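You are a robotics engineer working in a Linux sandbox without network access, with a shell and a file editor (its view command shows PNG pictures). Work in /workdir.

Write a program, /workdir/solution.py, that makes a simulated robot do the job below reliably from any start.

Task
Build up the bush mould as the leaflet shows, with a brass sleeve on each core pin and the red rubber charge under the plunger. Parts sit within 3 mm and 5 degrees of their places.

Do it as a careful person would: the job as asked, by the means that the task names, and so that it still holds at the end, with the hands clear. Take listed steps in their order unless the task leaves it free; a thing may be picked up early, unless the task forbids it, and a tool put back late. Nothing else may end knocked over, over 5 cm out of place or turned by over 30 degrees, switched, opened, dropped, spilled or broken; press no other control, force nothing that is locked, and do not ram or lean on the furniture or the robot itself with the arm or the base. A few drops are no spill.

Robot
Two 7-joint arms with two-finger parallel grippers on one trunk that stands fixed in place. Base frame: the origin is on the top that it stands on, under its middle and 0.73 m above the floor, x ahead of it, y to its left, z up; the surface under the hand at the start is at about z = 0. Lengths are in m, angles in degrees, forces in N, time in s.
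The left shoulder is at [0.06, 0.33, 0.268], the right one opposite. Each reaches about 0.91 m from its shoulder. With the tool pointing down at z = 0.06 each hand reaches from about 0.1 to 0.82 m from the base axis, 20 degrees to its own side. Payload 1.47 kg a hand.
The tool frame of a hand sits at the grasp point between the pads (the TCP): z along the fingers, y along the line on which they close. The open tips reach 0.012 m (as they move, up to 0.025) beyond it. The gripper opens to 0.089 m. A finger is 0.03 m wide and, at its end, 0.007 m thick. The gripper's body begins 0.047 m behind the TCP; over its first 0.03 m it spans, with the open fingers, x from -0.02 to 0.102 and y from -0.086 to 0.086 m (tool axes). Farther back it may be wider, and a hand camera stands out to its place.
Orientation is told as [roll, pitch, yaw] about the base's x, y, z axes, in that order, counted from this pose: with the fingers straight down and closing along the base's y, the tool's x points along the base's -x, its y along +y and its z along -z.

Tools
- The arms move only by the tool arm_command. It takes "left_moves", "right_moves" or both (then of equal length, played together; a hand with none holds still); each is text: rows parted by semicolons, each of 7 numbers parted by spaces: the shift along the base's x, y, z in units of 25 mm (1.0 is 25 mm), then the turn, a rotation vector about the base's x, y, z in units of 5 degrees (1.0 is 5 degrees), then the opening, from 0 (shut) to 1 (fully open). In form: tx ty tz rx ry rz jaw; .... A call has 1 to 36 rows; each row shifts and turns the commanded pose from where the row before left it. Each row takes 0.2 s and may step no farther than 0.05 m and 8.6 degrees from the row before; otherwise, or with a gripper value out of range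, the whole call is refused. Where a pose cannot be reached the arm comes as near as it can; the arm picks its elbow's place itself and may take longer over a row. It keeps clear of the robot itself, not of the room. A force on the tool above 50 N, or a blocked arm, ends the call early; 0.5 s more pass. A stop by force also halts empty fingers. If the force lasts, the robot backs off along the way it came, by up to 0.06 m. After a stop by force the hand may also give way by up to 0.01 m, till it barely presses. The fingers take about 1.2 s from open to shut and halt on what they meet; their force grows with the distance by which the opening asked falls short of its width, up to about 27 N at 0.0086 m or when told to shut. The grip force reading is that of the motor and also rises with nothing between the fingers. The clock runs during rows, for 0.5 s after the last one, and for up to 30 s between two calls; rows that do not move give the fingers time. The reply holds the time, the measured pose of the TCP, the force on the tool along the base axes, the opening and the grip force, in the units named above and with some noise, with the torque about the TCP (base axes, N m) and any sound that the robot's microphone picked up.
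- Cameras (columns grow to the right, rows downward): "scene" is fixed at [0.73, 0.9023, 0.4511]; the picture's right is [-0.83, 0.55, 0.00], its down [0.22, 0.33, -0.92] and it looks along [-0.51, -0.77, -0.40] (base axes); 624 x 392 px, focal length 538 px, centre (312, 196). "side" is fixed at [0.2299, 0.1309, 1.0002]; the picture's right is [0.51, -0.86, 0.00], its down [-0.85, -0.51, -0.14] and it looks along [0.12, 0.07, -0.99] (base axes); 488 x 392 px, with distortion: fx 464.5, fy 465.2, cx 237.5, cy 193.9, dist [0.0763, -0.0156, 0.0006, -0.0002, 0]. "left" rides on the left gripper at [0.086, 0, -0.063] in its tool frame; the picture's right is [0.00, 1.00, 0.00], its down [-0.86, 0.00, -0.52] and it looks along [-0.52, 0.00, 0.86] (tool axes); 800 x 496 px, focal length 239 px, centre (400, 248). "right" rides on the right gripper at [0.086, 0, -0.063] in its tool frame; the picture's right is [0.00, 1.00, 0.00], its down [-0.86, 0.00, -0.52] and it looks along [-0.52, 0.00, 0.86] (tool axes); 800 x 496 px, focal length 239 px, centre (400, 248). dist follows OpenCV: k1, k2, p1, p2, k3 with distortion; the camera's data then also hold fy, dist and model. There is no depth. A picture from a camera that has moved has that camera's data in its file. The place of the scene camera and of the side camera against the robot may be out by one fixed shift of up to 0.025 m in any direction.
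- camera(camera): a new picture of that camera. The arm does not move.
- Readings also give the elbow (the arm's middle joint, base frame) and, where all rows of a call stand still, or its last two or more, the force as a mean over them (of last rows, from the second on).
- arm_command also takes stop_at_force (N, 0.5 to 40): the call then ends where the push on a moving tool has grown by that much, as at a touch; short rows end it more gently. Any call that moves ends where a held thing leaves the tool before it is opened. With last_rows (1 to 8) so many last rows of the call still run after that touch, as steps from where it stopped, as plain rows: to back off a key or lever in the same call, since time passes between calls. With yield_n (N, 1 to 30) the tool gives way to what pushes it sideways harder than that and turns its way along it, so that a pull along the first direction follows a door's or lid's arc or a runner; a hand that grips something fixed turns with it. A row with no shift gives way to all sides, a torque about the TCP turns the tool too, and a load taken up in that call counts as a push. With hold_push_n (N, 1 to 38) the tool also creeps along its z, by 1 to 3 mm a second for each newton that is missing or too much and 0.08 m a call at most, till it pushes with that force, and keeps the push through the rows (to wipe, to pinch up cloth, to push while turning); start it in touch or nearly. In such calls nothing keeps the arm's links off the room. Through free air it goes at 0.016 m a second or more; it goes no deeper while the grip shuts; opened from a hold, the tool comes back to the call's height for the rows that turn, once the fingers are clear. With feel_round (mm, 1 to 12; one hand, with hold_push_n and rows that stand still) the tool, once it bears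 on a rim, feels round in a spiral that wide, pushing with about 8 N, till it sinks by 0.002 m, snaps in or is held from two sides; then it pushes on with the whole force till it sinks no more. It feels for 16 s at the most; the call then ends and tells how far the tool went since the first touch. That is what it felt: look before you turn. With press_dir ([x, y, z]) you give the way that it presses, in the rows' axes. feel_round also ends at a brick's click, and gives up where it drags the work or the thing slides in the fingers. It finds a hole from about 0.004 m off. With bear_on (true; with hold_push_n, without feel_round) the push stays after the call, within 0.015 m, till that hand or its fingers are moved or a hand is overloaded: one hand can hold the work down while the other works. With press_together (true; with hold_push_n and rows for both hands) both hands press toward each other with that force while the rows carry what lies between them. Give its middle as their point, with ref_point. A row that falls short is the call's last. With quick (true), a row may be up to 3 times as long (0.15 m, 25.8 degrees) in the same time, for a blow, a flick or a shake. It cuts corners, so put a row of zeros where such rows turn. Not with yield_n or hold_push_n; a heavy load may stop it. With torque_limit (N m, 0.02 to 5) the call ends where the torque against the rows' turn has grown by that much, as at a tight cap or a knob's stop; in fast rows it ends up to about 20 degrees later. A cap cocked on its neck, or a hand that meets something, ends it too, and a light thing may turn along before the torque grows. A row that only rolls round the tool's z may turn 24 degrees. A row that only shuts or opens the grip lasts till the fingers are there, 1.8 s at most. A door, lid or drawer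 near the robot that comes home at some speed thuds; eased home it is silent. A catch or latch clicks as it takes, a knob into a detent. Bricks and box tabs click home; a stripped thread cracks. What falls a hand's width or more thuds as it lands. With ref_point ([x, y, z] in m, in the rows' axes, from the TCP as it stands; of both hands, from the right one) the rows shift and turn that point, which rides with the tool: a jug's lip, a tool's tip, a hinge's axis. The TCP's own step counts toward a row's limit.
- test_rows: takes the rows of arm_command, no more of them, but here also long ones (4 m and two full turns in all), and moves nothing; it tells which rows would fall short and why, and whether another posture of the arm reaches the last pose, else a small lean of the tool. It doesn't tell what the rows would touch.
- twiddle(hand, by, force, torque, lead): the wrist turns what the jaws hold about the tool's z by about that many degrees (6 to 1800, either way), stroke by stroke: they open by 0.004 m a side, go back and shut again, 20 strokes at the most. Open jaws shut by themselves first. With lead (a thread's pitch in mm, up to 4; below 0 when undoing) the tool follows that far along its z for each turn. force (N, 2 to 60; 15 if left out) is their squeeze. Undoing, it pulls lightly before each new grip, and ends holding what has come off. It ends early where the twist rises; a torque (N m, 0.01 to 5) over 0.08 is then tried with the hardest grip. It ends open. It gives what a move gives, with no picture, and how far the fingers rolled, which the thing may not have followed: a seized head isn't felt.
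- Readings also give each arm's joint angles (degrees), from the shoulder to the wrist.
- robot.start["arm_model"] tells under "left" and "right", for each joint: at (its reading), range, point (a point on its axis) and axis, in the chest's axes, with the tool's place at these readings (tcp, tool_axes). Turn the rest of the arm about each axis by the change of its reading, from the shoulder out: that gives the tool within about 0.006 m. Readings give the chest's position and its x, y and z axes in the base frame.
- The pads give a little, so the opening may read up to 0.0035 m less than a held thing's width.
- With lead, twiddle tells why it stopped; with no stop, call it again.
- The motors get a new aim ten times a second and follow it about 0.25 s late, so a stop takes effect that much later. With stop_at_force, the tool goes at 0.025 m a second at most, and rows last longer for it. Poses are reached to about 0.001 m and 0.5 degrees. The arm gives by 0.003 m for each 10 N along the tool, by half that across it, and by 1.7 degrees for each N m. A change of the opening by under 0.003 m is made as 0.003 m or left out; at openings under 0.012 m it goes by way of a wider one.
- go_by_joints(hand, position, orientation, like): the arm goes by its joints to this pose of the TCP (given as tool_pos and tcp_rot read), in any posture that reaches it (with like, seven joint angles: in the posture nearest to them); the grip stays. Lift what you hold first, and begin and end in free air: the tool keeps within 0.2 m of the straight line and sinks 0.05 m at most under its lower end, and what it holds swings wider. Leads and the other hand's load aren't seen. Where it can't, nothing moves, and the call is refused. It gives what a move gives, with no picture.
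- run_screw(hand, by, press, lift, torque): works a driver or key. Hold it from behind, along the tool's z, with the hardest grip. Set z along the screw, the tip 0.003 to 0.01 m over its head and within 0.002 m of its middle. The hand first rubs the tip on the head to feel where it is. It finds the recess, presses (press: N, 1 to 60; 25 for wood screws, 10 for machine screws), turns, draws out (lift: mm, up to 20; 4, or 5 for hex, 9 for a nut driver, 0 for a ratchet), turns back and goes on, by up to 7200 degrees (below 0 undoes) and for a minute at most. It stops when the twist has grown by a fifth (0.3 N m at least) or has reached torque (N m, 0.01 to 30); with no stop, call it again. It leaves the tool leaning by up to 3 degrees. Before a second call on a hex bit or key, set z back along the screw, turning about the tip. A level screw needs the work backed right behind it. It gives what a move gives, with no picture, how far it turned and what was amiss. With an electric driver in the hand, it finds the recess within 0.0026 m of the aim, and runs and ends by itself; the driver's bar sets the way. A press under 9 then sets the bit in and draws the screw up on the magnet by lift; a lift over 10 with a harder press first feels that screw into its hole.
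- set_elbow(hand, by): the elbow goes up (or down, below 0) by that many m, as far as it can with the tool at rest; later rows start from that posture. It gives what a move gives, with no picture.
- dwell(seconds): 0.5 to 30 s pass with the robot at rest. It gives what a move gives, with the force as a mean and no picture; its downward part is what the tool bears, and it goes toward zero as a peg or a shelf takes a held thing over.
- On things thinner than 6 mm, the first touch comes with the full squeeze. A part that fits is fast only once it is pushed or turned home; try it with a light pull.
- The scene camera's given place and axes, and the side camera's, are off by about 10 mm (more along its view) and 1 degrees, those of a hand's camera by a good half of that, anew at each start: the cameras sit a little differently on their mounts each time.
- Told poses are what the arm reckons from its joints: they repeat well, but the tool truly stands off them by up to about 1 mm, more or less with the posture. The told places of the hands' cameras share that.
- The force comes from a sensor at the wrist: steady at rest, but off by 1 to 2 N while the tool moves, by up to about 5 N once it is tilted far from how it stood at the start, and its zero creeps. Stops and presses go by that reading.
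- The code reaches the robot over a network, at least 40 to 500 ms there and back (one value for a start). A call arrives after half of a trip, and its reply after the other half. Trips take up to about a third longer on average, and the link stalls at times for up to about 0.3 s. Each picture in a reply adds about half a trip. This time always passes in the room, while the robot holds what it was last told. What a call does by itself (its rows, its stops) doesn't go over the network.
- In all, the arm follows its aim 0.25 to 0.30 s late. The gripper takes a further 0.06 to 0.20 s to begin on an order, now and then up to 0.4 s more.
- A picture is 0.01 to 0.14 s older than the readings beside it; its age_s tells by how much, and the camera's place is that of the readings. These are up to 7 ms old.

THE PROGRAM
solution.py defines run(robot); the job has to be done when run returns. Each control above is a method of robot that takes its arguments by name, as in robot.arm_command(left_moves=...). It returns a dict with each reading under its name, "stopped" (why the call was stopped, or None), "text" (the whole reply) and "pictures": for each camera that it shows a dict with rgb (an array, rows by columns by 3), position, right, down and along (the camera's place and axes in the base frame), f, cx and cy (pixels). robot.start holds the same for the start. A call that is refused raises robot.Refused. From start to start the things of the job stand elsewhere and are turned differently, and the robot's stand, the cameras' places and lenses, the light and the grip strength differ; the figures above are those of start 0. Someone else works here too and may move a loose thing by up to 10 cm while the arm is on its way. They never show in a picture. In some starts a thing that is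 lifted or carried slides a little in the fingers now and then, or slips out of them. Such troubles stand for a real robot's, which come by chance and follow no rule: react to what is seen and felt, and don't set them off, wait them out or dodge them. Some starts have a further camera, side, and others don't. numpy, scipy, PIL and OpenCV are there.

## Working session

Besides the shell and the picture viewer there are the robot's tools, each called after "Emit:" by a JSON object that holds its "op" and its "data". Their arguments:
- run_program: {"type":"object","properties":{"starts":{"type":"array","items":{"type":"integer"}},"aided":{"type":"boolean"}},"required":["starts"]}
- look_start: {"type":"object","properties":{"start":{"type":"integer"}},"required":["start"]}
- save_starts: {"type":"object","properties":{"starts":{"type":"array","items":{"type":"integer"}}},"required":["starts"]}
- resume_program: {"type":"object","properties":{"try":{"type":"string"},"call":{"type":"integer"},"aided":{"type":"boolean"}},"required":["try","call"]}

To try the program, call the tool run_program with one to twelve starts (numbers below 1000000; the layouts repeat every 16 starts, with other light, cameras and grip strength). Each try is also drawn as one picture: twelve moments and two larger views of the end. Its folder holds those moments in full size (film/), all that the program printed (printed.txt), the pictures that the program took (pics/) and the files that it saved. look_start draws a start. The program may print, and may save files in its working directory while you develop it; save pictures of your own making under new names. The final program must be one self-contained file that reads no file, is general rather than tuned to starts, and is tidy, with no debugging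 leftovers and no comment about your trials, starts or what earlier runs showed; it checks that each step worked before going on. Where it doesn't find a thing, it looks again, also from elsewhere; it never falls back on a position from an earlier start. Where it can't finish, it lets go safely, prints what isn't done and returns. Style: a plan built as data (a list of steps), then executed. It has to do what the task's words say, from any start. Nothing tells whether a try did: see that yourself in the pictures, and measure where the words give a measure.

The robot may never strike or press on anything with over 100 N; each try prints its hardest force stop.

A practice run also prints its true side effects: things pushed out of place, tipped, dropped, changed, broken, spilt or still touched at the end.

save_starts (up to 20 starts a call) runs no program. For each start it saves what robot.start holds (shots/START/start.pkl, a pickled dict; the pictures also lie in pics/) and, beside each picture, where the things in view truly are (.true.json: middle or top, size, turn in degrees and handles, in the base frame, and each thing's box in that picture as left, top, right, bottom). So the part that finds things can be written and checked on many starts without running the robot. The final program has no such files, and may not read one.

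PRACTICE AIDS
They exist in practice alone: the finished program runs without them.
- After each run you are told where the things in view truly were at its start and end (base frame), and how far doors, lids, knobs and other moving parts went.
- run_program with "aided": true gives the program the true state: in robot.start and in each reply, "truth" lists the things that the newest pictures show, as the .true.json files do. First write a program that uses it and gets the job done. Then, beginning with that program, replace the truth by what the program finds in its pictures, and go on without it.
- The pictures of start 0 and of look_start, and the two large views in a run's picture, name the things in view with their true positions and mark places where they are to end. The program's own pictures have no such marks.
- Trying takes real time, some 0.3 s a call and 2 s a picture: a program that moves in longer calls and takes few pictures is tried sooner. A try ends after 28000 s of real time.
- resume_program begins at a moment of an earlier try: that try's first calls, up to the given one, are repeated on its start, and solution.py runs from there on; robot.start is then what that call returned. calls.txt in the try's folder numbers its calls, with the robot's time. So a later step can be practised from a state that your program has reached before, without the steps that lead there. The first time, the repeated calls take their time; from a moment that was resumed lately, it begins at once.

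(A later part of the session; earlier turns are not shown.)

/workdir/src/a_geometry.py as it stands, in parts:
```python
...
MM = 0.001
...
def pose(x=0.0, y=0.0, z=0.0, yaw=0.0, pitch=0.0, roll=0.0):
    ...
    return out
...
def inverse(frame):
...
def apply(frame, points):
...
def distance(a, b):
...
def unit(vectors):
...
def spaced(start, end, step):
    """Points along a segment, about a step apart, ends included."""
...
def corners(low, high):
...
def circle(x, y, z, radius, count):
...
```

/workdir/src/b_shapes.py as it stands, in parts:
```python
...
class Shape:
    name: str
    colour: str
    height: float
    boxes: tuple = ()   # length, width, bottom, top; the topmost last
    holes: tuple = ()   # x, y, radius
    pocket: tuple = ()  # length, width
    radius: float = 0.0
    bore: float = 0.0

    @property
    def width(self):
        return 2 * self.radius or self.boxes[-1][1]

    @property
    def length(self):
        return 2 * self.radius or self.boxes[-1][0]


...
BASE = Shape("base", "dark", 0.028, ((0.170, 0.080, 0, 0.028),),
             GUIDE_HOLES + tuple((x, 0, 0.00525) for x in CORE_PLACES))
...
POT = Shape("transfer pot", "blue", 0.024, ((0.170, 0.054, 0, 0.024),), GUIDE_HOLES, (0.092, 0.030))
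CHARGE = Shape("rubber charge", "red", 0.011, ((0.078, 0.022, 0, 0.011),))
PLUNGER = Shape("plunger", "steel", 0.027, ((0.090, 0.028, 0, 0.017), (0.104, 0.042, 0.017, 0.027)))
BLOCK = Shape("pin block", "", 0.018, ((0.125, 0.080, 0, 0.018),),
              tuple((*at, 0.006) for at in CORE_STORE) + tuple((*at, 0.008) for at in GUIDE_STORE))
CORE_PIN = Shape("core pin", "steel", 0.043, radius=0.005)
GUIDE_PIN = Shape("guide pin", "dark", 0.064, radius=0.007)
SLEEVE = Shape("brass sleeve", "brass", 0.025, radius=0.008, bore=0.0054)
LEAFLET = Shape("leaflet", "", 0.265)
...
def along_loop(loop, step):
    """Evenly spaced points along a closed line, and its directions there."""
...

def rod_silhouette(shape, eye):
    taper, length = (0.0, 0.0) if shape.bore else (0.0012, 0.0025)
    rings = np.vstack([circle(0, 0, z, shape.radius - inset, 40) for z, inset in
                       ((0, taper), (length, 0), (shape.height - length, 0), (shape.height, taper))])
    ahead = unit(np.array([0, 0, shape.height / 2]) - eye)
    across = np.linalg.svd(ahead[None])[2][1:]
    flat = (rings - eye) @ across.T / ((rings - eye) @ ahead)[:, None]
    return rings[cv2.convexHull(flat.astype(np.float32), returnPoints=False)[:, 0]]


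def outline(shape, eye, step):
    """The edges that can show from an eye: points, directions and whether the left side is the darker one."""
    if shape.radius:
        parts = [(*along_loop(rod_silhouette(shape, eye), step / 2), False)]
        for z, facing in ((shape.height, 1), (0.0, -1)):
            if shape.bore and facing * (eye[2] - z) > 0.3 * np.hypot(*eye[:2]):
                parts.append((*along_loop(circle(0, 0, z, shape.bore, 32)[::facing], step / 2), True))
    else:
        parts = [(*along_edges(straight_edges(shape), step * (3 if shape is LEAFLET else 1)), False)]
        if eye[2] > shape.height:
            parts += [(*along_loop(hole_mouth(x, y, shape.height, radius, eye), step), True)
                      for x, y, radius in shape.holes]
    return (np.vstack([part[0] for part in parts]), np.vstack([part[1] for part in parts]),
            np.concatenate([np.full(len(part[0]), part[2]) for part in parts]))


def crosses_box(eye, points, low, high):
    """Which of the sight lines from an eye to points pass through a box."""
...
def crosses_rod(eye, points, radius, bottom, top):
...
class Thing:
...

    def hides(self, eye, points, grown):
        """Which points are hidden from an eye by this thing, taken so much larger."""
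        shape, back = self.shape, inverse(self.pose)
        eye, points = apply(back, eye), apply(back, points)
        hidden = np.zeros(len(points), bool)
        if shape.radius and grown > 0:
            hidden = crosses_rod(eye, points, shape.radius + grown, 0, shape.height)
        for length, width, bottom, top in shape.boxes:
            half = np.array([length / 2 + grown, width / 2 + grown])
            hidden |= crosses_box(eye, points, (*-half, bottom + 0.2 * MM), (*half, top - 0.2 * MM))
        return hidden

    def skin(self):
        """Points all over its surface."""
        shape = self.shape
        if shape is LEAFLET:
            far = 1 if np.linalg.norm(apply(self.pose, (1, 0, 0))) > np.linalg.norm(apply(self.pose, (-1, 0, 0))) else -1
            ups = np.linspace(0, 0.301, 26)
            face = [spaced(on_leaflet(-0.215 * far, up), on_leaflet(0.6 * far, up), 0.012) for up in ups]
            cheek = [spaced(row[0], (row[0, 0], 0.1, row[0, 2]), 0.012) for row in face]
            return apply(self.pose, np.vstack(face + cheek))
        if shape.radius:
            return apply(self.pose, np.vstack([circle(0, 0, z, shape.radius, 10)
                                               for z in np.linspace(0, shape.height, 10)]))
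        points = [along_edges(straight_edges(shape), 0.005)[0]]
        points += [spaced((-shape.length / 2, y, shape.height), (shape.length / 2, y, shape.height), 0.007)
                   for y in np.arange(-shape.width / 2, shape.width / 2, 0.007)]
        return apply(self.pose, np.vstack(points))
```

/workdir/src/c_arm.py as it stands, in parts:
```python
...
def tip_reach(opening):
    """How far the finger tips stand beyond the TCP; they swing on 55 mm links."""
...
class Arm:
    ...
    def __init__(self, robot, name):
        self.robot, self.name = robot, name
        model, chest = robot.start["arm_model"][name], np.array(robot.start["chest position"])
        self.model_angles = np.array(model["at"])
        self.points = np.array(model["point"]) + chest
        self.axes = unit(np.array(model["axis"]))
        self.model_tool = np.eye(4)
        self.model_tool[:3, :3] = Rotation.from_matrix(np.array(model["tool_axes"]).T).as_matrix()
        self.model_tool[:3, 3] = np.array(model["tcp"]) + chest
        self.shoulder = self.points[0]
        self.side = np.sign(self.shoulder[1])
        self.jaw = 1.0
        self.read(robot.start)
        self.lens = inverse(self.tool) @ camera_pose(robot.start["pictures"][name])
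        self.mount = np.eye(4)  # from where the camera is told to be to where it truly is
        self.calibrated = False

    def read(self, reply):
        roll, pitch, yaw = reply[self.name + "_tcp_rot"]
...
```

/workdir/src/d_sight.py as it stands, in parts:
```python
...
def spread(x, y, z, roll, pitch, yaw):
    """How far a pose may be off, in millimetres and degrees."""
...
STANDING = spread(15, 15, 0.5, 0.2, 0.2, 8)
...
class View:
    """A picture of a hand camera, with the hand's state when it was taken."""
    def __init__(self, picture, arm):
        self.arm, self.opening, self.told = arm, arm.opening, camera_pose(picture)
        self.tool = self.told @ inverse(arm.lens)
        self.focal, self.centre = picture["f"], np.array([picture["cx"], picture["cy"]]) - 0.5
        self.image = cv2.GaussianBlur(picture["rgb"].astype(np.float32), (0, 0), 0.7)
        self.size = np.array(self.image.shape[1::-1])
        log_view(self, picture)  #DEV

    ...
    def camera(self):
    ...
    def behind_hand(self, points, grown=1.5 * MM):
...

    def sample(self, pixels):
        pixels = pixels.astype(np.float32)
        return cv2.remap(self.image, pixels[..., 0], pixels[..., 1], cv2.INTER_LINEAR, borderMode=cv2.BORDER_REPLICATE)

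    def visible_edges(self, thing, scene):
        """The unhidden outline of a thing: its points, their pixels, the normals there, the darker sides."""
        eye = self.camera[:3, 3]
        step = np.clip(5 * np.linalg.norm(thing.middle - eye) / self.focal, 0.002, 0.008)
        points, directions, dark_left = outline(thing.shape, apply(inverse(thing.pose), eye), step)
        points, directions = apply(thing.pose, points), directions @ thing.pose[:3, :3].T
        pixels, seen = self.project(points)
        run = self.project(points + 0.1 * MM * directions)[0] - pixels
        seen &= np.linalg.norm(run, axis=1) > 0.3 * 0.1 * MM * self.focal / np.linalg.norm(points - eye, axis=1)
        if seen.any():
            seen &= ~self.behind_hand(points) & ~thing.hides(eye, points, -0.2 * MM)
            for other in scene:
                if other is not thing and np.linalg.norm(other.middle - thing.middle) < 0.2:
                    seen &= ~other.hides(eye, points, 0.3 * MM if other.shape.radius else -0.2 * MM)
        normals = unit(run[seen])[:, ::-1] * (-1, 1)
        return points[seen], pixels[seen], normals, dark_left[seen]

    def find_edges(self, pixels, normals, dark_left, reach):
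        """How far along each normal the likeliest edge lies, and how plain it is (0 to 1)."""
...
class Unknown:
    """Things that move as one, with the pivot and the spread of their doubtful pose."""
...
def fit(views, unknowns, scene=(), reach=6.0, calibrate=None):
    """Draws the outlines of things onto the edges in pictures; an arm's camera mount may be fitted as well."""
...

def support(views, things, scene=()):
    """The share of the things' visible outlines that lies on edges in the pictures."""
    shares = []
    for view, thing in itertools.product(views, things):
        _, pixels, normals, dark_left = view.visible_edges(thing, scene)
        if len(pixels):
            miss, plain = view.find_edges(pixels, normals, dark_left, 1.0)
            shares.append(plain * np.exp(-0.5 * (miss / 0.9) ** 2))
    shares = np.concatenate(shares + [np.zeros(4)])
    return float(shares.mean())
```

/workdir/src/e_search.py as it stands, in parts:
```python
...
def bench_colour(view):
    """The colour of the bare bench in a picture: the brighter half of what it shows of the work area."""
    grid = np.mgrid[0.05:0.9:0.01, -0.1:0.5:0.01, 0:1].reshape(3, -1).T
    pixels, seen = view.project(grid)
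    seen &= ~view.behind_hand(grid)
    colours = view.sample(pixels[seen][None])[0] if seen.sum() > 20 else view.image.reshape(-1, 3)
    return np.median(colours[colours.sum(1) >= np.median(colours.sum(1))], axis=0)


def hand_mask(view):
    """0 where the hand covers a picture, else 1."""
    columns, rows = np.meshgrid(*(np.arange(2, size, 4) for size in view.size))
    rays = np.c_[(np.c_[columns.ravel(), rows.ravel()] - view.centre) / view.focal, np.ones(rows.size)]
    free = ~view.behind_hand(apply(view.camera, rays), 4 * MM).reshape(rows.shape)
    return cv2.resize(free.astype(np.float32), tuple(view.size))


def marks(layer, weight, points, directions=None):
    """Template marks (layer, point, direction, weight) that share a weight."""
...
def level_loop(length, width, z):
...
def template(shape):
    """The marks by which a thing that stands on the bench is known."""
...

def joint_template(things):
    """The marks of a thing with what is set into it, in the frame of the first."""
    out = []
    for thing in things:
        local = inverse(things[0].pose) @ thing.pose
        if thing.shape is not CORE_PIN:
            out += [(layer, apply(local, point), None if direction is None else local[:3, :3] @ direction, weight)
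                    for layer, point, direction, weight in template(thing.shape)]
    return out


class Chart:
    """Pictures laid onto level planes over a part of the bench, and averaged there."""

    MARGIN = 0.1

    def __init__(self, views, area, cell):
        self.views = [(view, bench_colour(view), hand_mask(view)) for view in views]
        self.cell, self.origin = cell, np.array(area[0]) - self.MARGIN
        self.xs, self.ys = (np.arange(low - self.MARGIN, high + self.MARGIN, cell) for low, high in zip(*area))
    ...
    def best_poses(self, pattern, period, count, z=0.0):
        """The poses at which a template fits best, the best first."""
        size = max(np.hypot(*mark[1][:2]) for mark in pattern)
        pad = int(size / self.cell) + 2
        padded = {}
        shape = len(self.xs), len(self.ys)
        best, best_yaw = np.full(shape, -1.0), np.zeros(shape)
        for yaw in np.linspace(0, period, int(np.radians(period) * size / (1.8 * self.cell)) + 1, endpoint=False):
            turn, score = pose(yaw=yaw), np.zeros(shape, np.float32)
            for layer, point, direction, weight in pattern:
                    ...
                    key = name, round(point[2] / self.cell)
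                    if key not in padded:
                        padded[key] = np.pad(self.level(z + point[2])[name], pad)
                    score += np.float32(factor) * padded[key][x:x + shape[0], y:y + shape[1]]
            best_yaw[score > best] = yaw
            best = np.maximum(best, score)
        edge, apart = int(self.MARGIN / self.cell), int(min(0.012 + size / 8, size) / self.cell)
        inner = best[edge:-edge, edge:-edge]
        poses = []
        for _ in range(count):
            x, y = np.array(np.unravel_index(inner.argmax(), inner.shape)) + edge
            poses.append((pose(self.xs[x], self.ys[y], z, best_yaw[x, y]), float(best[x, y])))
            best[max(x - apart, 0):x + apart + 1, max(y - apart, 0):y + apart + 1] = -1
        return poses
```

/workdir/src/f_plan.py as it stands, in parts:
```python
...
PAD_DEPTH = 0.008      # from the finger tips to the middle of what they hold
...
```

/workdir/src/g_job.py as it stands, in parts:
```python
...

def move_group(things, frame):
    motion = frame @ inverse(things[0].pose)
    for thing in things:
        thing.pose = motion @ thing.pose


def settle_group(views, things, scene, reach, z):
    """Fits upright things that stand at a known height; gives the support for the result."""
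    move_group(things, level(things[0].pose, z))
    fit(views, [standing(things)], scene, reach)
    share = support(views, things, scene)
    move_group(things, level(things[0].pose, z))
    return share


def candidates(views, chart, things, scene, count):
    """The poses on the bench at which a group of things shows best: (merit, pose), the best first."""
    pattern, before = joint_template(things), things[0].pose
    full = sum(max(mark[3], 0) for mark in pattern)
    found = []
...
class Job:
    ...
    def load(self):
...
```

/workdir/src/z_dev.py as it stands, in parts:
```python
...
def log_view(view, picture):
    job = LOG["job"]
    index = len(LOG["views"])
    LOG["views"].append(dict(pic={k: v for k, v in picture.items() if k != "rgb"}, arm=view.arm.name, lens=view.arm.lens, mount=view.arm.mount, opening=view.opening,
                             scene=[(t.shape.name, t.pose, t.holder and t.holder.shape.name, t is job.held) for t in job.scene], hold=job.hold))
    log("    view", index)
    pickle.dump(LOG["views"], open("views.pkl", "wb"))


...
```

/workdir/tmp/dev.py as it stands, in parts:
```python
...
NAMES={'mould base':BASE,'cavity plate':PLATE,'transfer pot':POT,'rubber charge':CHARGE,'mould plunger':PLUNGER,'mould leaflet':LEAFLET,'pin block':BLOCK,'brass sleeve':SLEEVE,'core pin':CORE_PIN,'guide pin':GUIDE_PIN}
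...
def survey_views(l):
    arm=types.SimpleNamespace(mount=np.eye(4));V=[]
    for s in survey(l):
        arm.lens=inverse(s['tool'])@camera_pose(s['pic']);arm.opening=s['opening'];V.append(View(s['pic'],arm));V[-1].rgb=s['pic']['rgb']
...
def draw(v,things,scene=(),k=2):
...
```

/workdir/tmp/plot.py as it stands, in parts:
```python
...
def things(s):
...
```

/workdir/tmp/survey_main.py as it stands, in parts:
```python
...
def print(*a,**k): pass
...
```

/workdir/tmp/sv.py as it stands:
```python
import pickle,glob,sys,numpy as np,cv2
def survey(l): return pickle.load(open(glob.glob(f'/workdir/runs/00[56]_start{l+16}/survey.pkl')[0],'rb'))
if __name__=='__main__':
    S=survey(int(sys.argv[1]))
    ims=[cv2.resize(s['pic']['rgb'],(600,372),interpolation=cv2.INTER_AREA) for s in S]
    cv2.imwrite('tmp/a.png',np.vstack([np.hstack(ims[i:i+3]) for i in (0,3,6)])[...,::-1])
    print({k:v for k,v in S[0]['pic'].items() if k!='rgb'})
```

View /workdir/runs/008_start6/film.png

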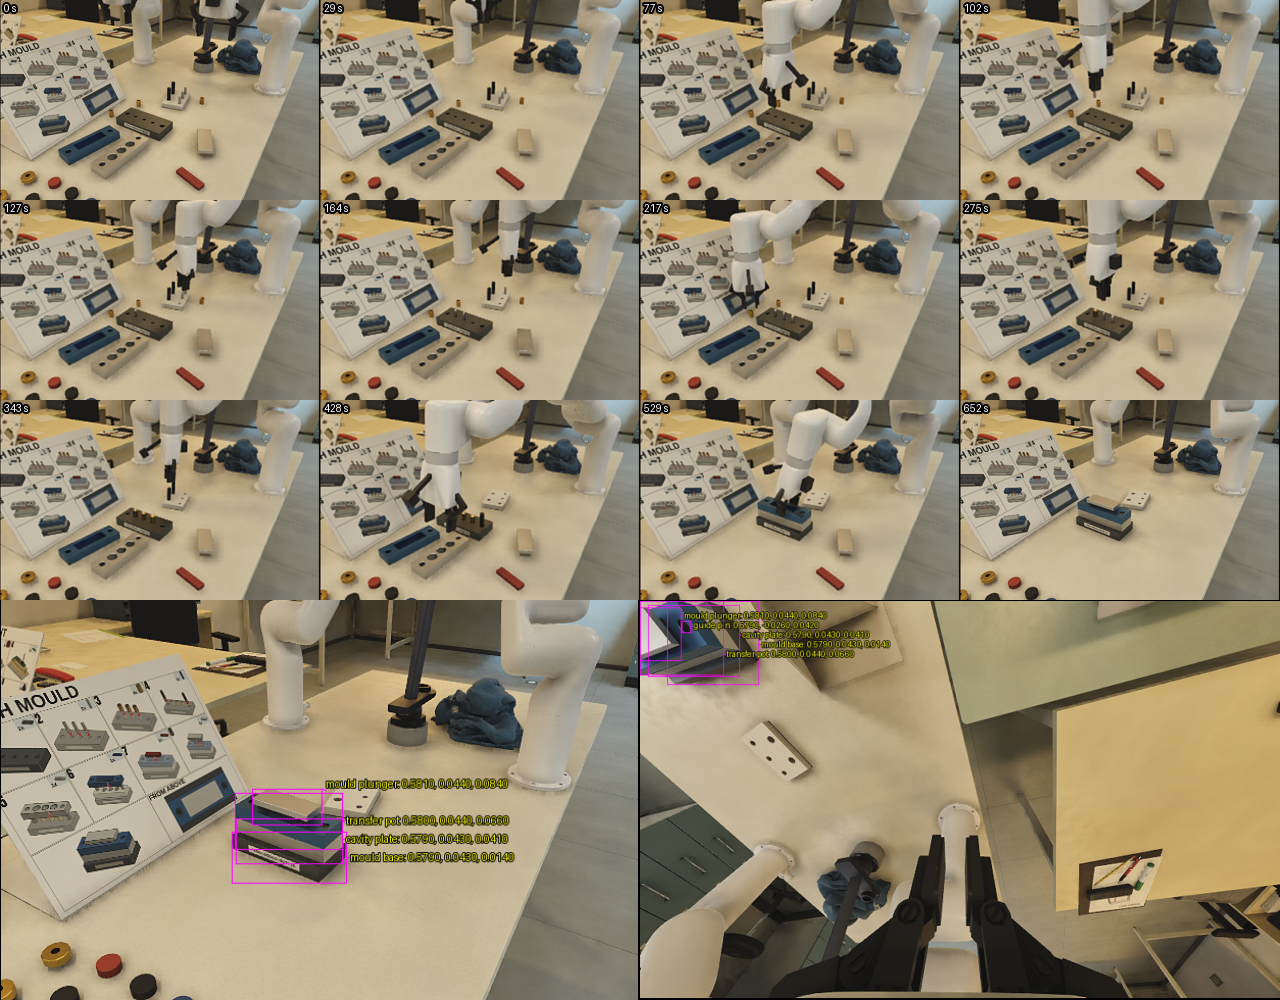

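```bash
cd /workdir; cat >> tmp/dev.py <<'E'
SH={s.name:s for s in NAMES.values()}
class Replay:
    def __init__(s,run):
        s.dir=glob.glob(f'/workdir/runs/*{run}')[-1];s.meta=pickle.load(open(s.dir+'/views.pkl','rb'))
        s.files=sorted((f for f in glob.glob(s.dir+'/pics/*.png') if not f.split('/')[-1].startswith('000_')),key=lambda f:int(f.split('/')[-1].split('_')[0]))
    def get(s,i):
        m=s.meta[i];arm=types.SimpleNamespace(mount=m['mount'],lens=m['lens'],opening=m['opening'],name=m['arm'])
        v=View(dict(m['pic'],rgb=cv2.imread(s.files[i])[...,::-1].copy()),arm);sc=[];held=None
        for n,p,h,hd in m['scene']:
            sc.append(Thing(SH[n],p,h))
            if hd: held=sc[-1];held.pose=v.tool@m['hold']
        for t in sc: t.holder=next((o for o in sc if o.shape.name==t.holder),None)
        v.load=held
        return v,sc,held
def crop(im,k=2,box=(230,60,570,400)): return im[box[1]*k:box[3]*k,box[0]*k:box[2]*k]
def tile(ims,n,path='/workdir/tmp/a.png'):
    ims=list(ims)
    while len(ims)%n: ims.append(0*ims[0])
    cv2.imwrite(path,np.vstack([np.hstack(ims[i:i+n]) for i in range(0,len(ims),n)])[...,::-1])
def show(f): return "(%.1f %.1f %.1f | %.1f %.1f %.1f)" % (*f[:3,3]*1000,*Rotation.from_matrix(f[:3,:3]).as_euler("ZYX",degrees=True))
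E
sed -n '/==== rubber/,/==== plunger/p' runs/008_start6/log.txt | grep view | tr '\n' ' '
cat > tmp/t6.py <<'E'
from dev import *
R=Replay('008_start6');ims=[]
n=int(sys.argv[1])
for i in (n,n+1,n+3,n+4):
    v,sc,h=R.get(i);ims.append(crop(draw(v,[t for t in sc if t.shape is CHARGE],sc,3),3,(300,130,500,380)))
R=Replay('008_start3')
for i in(47,48):
    v,sc,h=R.get(i);ims.append(crop(draw(v,[t for t in sc if t.shape is SLEEVE],sc,3),3,(300,130,500,380)))
tile(ims,3)
E
python tmp/t6.py $(sed -n '/==== rubber/,/==== plunger/p' runs/008_start6/log.txt | grep view | sed -n 2p | awk '{print $2}')
```

```text
    view 76     view 77     view 78     view 79     view 80     view 81 
```

View /workdir/tmp/a.png

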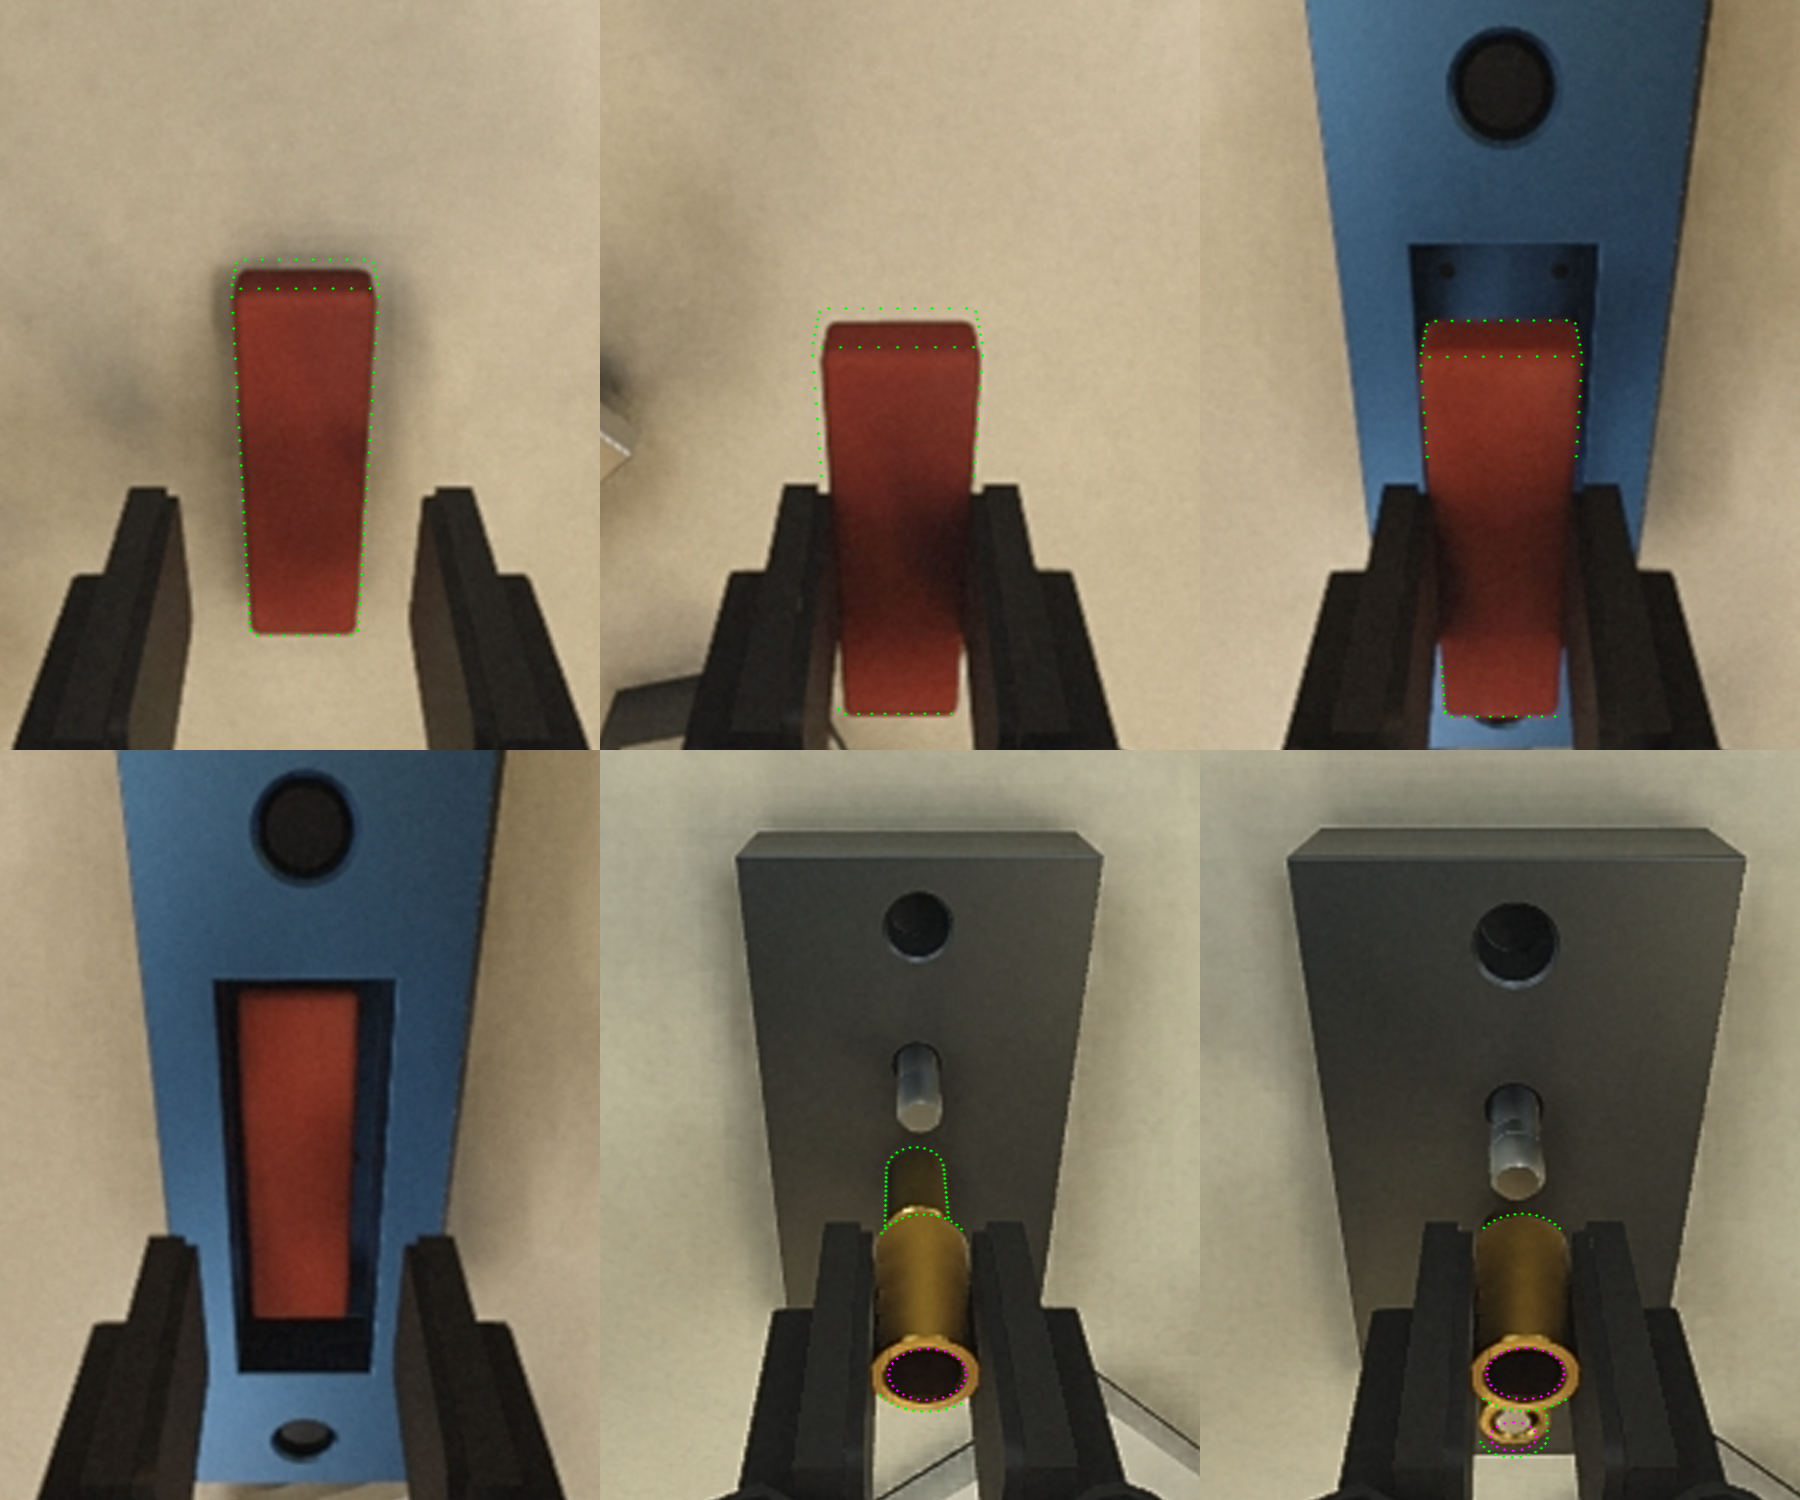

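```bash
cd /workdir; python - <<'E'
s=open('src/b_shapes.py').read()
s=s.replace("""    radius: float = 0.0
    bore""","""    rounding: float = 0.0
    radius: float = 0.0
    bore""")
s=s.replace('((0.078, 0.022, 0, 0.011),))','((0.078, 0.022, 0, 0.011),), rounding=0.002)')
a=s.index("def rod_silhouette");b=s.index("def outline")
s=s[:a]+'''def silhouette(shape, eye):
    """The outer line of a rod or a rounded box as it shows from an eye."""
    if shape.radius:
        taper, length = (0.0, 0.0) if shape.bore else (0.0012, 0.0025)
        hull = np.vstack([circle(0, 0, z, shape.radius - inset, 40) for z, inset in
                          ((0, taper), (length, 0), (shape.height - length, 0), (shape.height, taper))])
    else:
        half = np.array([shape.length, shape.width, shape.height]) / 2 - shape.rounding
        ball = np.vstack([circle(0, 0, np.sin(up), np.cos(up), 12) for up in np.radians(range(-90, 91, 18))])
        hull = (corners(-half, half)[:, None] + shape.rounding * ball).reshape(-1, 3) + (0, 0, shape.height / 2)
    ahead = unit(np.array([0, 0, shape.height / 2]) - eye)
    across = np.linalg.svd(ahead[None])[2][1:]
    flat = (hull - eye) @ across.T / ((hull - eye) @ ahead)[:, None]
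    return hull[cv2.convexHull(flat.astype(np.float32), returnPoints=False)[:, 0]]


'''+s[b:]
s=s.replace("""    if shape.radius:
        parts = [(*along_loop(rod_silhouette(shape, eye), step / 2), False)]""","""    if shape.radius or shape.rounding:
        parts = [(*along_loop(silhouette(shape, eye), step / 2), False)]""")
a=s.index("    def hides(");b=s.index("    def skin(")
s=s[:a]+'''    def hides(self, eye, points, grown=0.0):
        """Which points are hidden from an eye by this thing, taken so much larger."""
        shape, back = self.shape, inverse(self.pose)
        eye, points = apply(back, eye), apply(back, points)
        if shape.radius:
            return crosses_rod(eye, points, shape.radius + grown + 0.3 * MM, 0, shape.height)
        hidden, inset = np.zeros(len(points), bool), 0.2 * MM + shape.rounding / 3 - grown
        for length, width, bottom, top in shape.boxes:
            half = np.array([length, width]) / 2 - inset
            hidden |= crosses_box(eye, points, (*-half, bottom + inset), (*half, top - inset))
        if shape.pocket:
            half = np.array(shape.pocket) / 2
            inside = (np.abs(points[:, :2]) < half).all(1) & (points[:, 2] > 0.004)
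            hidden &= ~(inside & crosses_box(eye, points, (*-half, shape.height - 0.1 * MM), (*half, shape.height)))
        return hidden

'''+s[b:]
open('src/b_shapes.py','w').write(s)
s=open('src/d_sight.py').read()
s=s.replace("""            seen &= ~self.behind_hand(points) & ~thing.hides(eye, points, -0.2 * MM)
            for other in scene:
                if other is not thing and np.linalg.norm(other.middle - thing.middle) < 0.2:
                    seen &= ~other.hides(eye, points, 0.3 * MM if other.shape.radius else -0.2 * MM)
""","""            seen &= ~self.behind_hand(points)
            if not (thing.shape.radius or thing.shape.rounding):
                seen &= ~thing.hides(eye, points)
            for other in scene:
                if other is not thing and np.linalg.norm(other.middle - thing.middle) < 0.2:
                    seen &= ~other.hides(eye, points)
""")
a=s.index("def support(")
s=s[:a]+'''def support(views, things, scene=()):
    """The share of the things' visible outlines that lies on edges in the pictures, in both directions alike."""
    total, count = 0.0, 4
    for view in views:
        met, expected = np.zeros((2, 2)), 0.5 * np.eye(2)
        for thing in things:
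            _, pixels, normals, dark_left = view.visible_edges(thing, scene)
            if len(pixels):
                miss, plain = view.find_edges(pixels, normals, dark_left, 1.0)
                met += normals.T @ (normals * (plain * np.exp(-0.5 * miss ** 2))[:, None])
                expected += normals.T @ normals
        total += (np.trace(expected) - 1) * np.sqrt(max(np.linalg.det(met), 0) / np.linalg.det(expected))
        count += np.trace(expected) - 1
    return float(total / count)


'''
open('src/d_sight.py','w').write(s)
E
cat > tmp/t7.py <<'E'
from dev import *
import dataclasses
# charge geometry: best rounding/height from close views with free pose on the bench, and in the hand
for run,ids in (('008_start6',(76,77,78,80)),('008_start3',(76,77,78))):
  R=Replay(run);G=[R.get(i) for i in ids]
  for h in (.011,.012):
    for rho in (.001,.0015,.002,.003):
        sh=dataclasses.replace(CHARGE,rounding=rho,height=h,boxes=((.078,.022,0,h),));o=[]
        for v,sc,hd in G:
            t=Thing(sh,[t for t in sc if t.shape is CHARGE][0].pose)
            u=Unknown([t],t.pose,spread(5,5,5,.2,.2,3));fit([v],[u],(),5);o.append('%s %.2f'%((u.moved[:3]*1000).round(1),support([v],[t])))
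        print(run,h,rho,*o)
E
python tmp/t7.py
```

```text
008_start6 0.011 0.001 [-0.3 -0.6 -1.2] 0.90 [-1.8  0.1 -0.9] 0.92 [ 1.8  0.9 -0.2] 0.74 [-1.   0.   1.2] 0.84
008_start6 0.011 0.0015 [-0.1 -0.6 -0.6] 0.91 [-1.3  0.1 -0.3] 0.93 [1.3 0.9 0.3] 0.74 [-1.4  0.   1.6] 0.83
008_start6 0.011 0.002 [ 0.1 -0.6 -0. ] 0.91 [-0.9  0.1  0.2] 0.94 [0.8 0.4 0.8] 0.75 [-1.9  0.   2.2] 0.84
008_start6 0.011 0.003 [ 0.7 -0.6  1.3] 0.92 [0.  0.1 1.5] 0.94 [-0.2  0.9  2. ] 0.75 [-2.8 -0.   3.3] 0.81
008_start6 0.012 0.001 [-0.6 -0.6 -2.4] 0.90 [-2.2  0.1 -2. ] 0.91 [ 2.6  0.8 -1.7] 0.79 [-0.3  0.  -0.3] 0.83
008_start6 0.012 0.0015 [-0.4 -0.6 -1.9] 0.90 [-1.8  0.1 -1.5] 0.92 [ 2.1  0.8 -1.2] 0.80 [-0.8 -0.   0.3] 0.82
008_start6 0.012 0.002 [-0.1 -0.6 -1.2] 0.91 [-1.4  0.1 -0.9] 0.93 [ 1.6  0.8 -0.6] 0.80 [-1.3  0.   0.8] 0.82
008_start6 0.012 0.003 [ 0.5 -0.6  0.1] 0.92 [-0.5  0.1  0.2] 0.93 [0.6 0.8 0.4] 0.79 [-2.2 -0.   1.9] 0.81
008_start3 0.011 0.001 [ 1.3 -0.2 -1.5] 0.91 [ 2.9  0.2 -0.8] 0.92 [ 2.5  0.2 -0.1] 0.73
008_start3 0.011 0.0015 [ 1.1 -0.2 -0.9] 0.92 [ 2.5  0.2 -0.3] 0.93 [2.  0.2 0.5] 0.74
008_start3 0.011 0.002 [ 0.8 -0.2 -0.3] 0.92 [2.  0.2 0.3] 0.94 [ 1.5 -0.3  1. ] 0.74
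008_start3 0.011 0.003 [ 0.2 -0.2  1.3] 0.92 [1.  0.2 1.6] 0.93 [ 0.4 -0.3  2.2] 0.74
008_start3 0.012 0.001 [ 1.6 -0.1 -2.6] 0.90 [ 3.4  0.2 -2. ] 0.90 [ 3.6 -0.  -2. ] 0.79
008_start3 0.012 0.0015 [ 1.4 -0.2 -2.1] 0.91 [ 3.   0.2 -1.5] 0.91 [ 3.2  0.  -1.6] 0.81
008_start3 0.012 0.002 [ 1.1 -0.1 -1.5] 0.92 [ 2.6  0.2 -1. ] 0.92 [ 2.4 -0.1 -0.7] 0.78
008_start3 0.012 0.003 [ 0.4 -0.2  0. ] 0.92 [1.5 0.2 0.4] 0.92 [ 1.3 -0.1  0.6] 0.76
```

```bash
cd /workdir; python - <<'E'
s=open('src/d_sight.py').read()
s=s.replace("""        self.tool = self.told @ inverse(arm.lens)
""","""        self.tool = self.told @ inverse(arm.lens)
        self.load = arm.held and Thing(arm.held.shape, self.tool @ arm.hold)
""")
s=s.replace('''    def sample(self, pixels):''','''    def covered(self, points, grown=1.5 * MM):
        """Which points lie behind the hand or what it holds."""
        hidden = self.behind_hand(points, grown)
        return hidden | self.load.hides(self.camera[:3, 3], points, grown) if self.load else hidden

    def sample(self, pixels):''')
s=s.replace("def visible_edges(self, thing, scene):","def visible_edges(self, thing, scene):")
s=s.replace("""            seen &= ~self.behind_hand(points)
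""","""            seen &= ~(self.behind_hand(points) if thing is self.arm.held else self.covered(points))
""")
s=s.replace("if other is not thing and np.linalg.norm","if other not in (thing, self.arm.held) and np.linalg.norm")
s+='''def move_group(things, frame):
    motion = frame @ inverse(things[0].pose)
    for thing in things:
        thing.pose = motion @ thing.pose


def best_fit(views, things, scene, pivot, doubt, starts, reach):
    """Fits a group from several starts about a pivot; keeps the best result and gives its support."""
    before, results = things[0].pose, []
    for start in starts:
        move_group(things, pivot @ start @ inverse(pivot) @ before)
        fit(views, [Unknown(things, pivot @ start, doubt)], scene, reach)
        results.append((support(views, things, scene), things[0].pose))
    share, frame = max(results, key=lambda result: result[0])
    move_group(things, frame)
    return share


'''
open('src/d_sight.py','w').write(s)
s=open('src/e_search.py').read()
s=s.replace("seen &= ~view.behind_hand(grid)","seen &= ~view.covered(grid)").replace("free = ~view.behind_hand(","free = ~view.covered(")
s=s.replace('"""0 where the hand covers a picture, else 1."""','"""0 where the hand or its load covers a picture, else 1."""')
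a=s.index("def joint_template");b=s.index("class Chart")
s=s[:a]+'''def lying_template(shape):
    """The marks of a rod that lies along x."""
    size, colour = shape.radius, "brass" if shape is SLEEVE else "black" if shape is GUIDE_PIN else "dark"
    return (marks("edge", 1.0, *along_loop(level_loop(shape.height, 2 * size, size), 0.003))
            + marks(colour, 0.7, spaced((0.003 - shape.height / 2, 0, size), (shape.height / 2 - 0.003, 0, size), 0.004))
            + marks(colour, -0.7, along_loop(level_loop(shape.height + 0.012, 2 * size + 0.012, size), 0.006)[0]))


def joint_template(things):
    """The marks of a thing with what is set into it, as far as they show from above, in the frame of the first."""
    out = []
    for thing in things:
        if len(things) > 1 and thing.shape in (CORE_PIN, SLEEVE):
            continue
        local = inverse(things[0].pose) @ thing.pose
        for layer, point, direction, weight in template(thing.shape):
            place = apply(thing.pose, point)
            if not any(other.hides(place + (0, 0, 1), place[None])[0] for other in things if other is not thing):
                out.append((layer, apply(local, point), None if direction is None else local[:3, :3] @ direction, weight))
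    return out


'''+s[b:]
s=s.replace('''        """The poses at which a template fits best, the best first."""''','''        """The poses at which a template fits best, the best first, each with its share of the full score."""''')
s=s.replace("        poses = []\n","        poses, full = [], sum(max(mark[3], 0) for mark in pattern)\n").replace("float(best[x, y])))","best[x, y] / full))")
open('src/e_search.py','w').write(s)
s=open('src/c_arm.py').read()
s=s.replace("        self.calibrated = False\n","        self.calibrated = False\n        self.held, self.hold = None, None  # the thing in the fingers, and its pose in the tool frame\n")
open('src/c_arm.py','w').write(s)
s=open('tmp/dev.py').read()
s=s.replace("arm=types.SimpleNamespace(mount=np.eye(4))","arm=types.SimpleNamespace(mount=np.eye(4),held=None,hold=None)")
s=s.replace("name=m['arm'])","name=m['arm'],held=None,hold=None)").replace("        v.load=held\n","        if held: arm.held=held;arm.hold=m['hold'];v.load=Thing(held.shape,held.pose)\n")
open('tmp/dev.py','w').write(s)
s=open('src/z_dev.py').read()
s=s.replace("t is job.held) for t in job.scene], hold=job.hold)","t is view.arm.held) for t in job.scene], hold=view.arm.hold)")
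open('src/z_dev.py','w').write(s)
E
cat > tmp/t8.py <<'E'
from dev import *
D={}
for run in sys.argv[1:]:
  R=Replay(run)
  for i in range(14,len(R.meta)):
    v,sc,h=R.get(i)
    if run.endswith('t3') and i>46: break
    if h:
        pad=v.tool@pose(z=tip_reach(h.shape.width)-PAD_DEPTH)
        D.setdefault('hold '+h.shape.name,[]).append(best_fit([v],[h],(),pad,spread(.7,1,1,.3,.7,.5),[pose()],3))
    for t in sc:
        if t is h or t.holder or t.shape is LEAFLET or np.hypot(*(t.pose[:2,3]-v.tool[:2,3]))>(.1 if t.shape is BASE else .03 if t.shape is not BLOCK else .06): continue
        g=[t]+[o for o in sc if o.holder is t];p=t.pose
        D.setdefault(t.shape.name,[]).append(best_fit([v],g,sc,p,STANDING,[pose()],4))
        p=t.pose
        for st in (pose(.012),pose(-.012),pose(0,.012),pose(.034),pose(.02,0,0,15)):
            move_group(g,p);k=best_fit([v],g,sc,p,STANDING,[st],4)
            if distance(t.pose,p)>.002: D.setdefault(t.shape.name+' FALSE',[]).append(k)
        move_group(g,p)
for k in sorted(D): print(k.ljust(24),len(D[k]),np.percentile(D[k],[0,10,50,90,100]).round(2))
E
python tmp/t8.py 008_start3 008_start6 008_start8
```

```text
base                     78 [0.   0.72 0.8  0.9  0.93]
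base FALSE               390 [0.   0.11 0.29 0.41 0.61]
brass sleeve             18 [0.73 0.77 0.81 0.86 0.86]
brass sleeve FALSE       90 [0.02 0.04 0.12 0.26 0.3 ]
cavity plate             4 [0.06 0.26 0.73 0.78 0.79]
cavity plate FALSE       20 [0.04 0.07 0.18 0.34 0.39]
hold brass sleeve        25 [0.66 0.68 0.7  0.74 0.78]
hold cavity plate        4 [0.65 0.66 0.67 0.74 0.77]
hold core pin            27 [0.36 0.53 0.63 0.72 0.79]
hold guide pin           12 [0.61 0.66 0.76 0.81 0.83]
hold plunger             4 [0.72 0.73 0.75 0.8  0.81]
hold rubber charge       3 [0.55 0.56 0.61 0.72 0.75]
hold transfer pot        4 [0.83 0.84 0.86 0.89 0.91]
pin block                39 [0.72 0.75 0.78 0.85 0.9 ]
pin block FALSE          192 [0.08 0.14 0.22 0.31 0.39]
plunger                  2 [0.68 0.68 0.69 0.69 0.69]
plunger FALSE            10 [0.07 0.1  0.16 0.28 0.3 ]
rubber charge            2 [0.91 0.91 0.92 0.93 0.93]
rubber charge FALSE      10 [0.12 0.17 0.26 0.41 0.41]
transfer pot             2 [0.87 0.87 0.88 0.89 0.89]
transfer pot FALSE       10 [0.13 0.19 0.33 0.44 0.46]
```

```bash
cd /workdir; cat > tmp/t9.py <<'E'
from dev import *
ims=[]
for run in sys.argv[1:]:
  R=Replay(run)
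  for i in range(14,len(R.meta)):
    v,sc,h=R.get(i)
    if run.endswith('t3') and i>46: break
    if h and h.shape is CORE_PIN:
        pad=v.tool@pose(z=tip_reach(h.shape.width)-PAD_DEPTH)
        k=best_fit([v],[h],(),pad,spread(.7,1,1,.3,.7,.5),[pose()],3)
        if k<.54: print('pin',run,i,k);ims.append(crop(draw(v,[h],(),4),4,(340,220,460,340)))
    t=[t for t in sc if t.shape is BASE][0]
    if np.hypot(*(t.pose[:2,3]-v.tool[:2,3]))<.1:
        g=[t]+[o for o in sc if o.holder is t];p=t.pose
        k=best_fit([v],g,sc,p,STANDING,[pose()],4);p=t.pose;f=0
        for st in (pose(.012),pose(-.012),pose(0,.012),pose(.034)):
            move_group(g,p);kk=best_fit([v],g,sc,p,STANDING,[st],4)
            if distance(t.pose,p)>.002 and kk>f: f=kk;d=show(inverse(p)@t.pose)
        move_group(g,p)
        if k<.65 or f>.52: print('base',run,i,round(k,2),round(f,2),d);ims.append(cv2.resize(draw(v,g,sc,2)[:,304:1296],(480,480),interpolation=cv2.INTER_AREA))
tile(ims[:12],4)
E
python tmp/t9.py 008_start3 008_start6 008_start8
```

```text
base 008_start3 35 0.85 0.56 (34.9 -0.0 -0.1 | 0.0 0.0 0.0)
base 008_start3 36 0.77 0.54 (34.6 0.0 -0.0 | 0.0 0.0 0.0)
pin 008_start6 16 0.35548836739027384
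pin 008_start6 18 0.4829867115904795
pin 008_start6 22 0.5203754479211103
pin 008_start6 30 0.53371483224103
base 008_start6 65 0.76 0.55 (34.1 -0.1 -0.0 | -0.3 -0.0 0.0)
base 008_start6 66 0.83 0.61 (34.0 0.0 0.0 | 0.0 -0.0 0.0)
base 008_start6 67 0.0 0 (34.0 0.0 0.0 | 0.0 -0.0 0.0)
base 008_start6 74 0.0 0 (33.9 0.0 0.1 | 0.1 0.0 0.0)
base 008_start6 81 0.63 0.32 (-0.0 12.0 0.0 | 0.1 -0.0 0.0)
base 008_start6 85 0.69 0.52 (-0.5 9.5 0.1 | -0.0 0.0 0.0)
pin 008_start8 23 0.5292792531906977
base 008_start8 35 0.8 0.53 (34.6 -0.0 -0.0 | 0.0 -0.0 -0.0)
base 008_start8 36 0.81 0.52 (34.4 -0.0 -0.0 | -0.0 -0.0 -0.0)
base 008_start8 54 0.81 0.53 (34.1 -0.1 0.1 | 0.1 -0.0 -0.0)
base 008_start8 60 0.88 0.59 (-13.5 -0.0 -0.1 | -0.1 0.0 -0.0)
```

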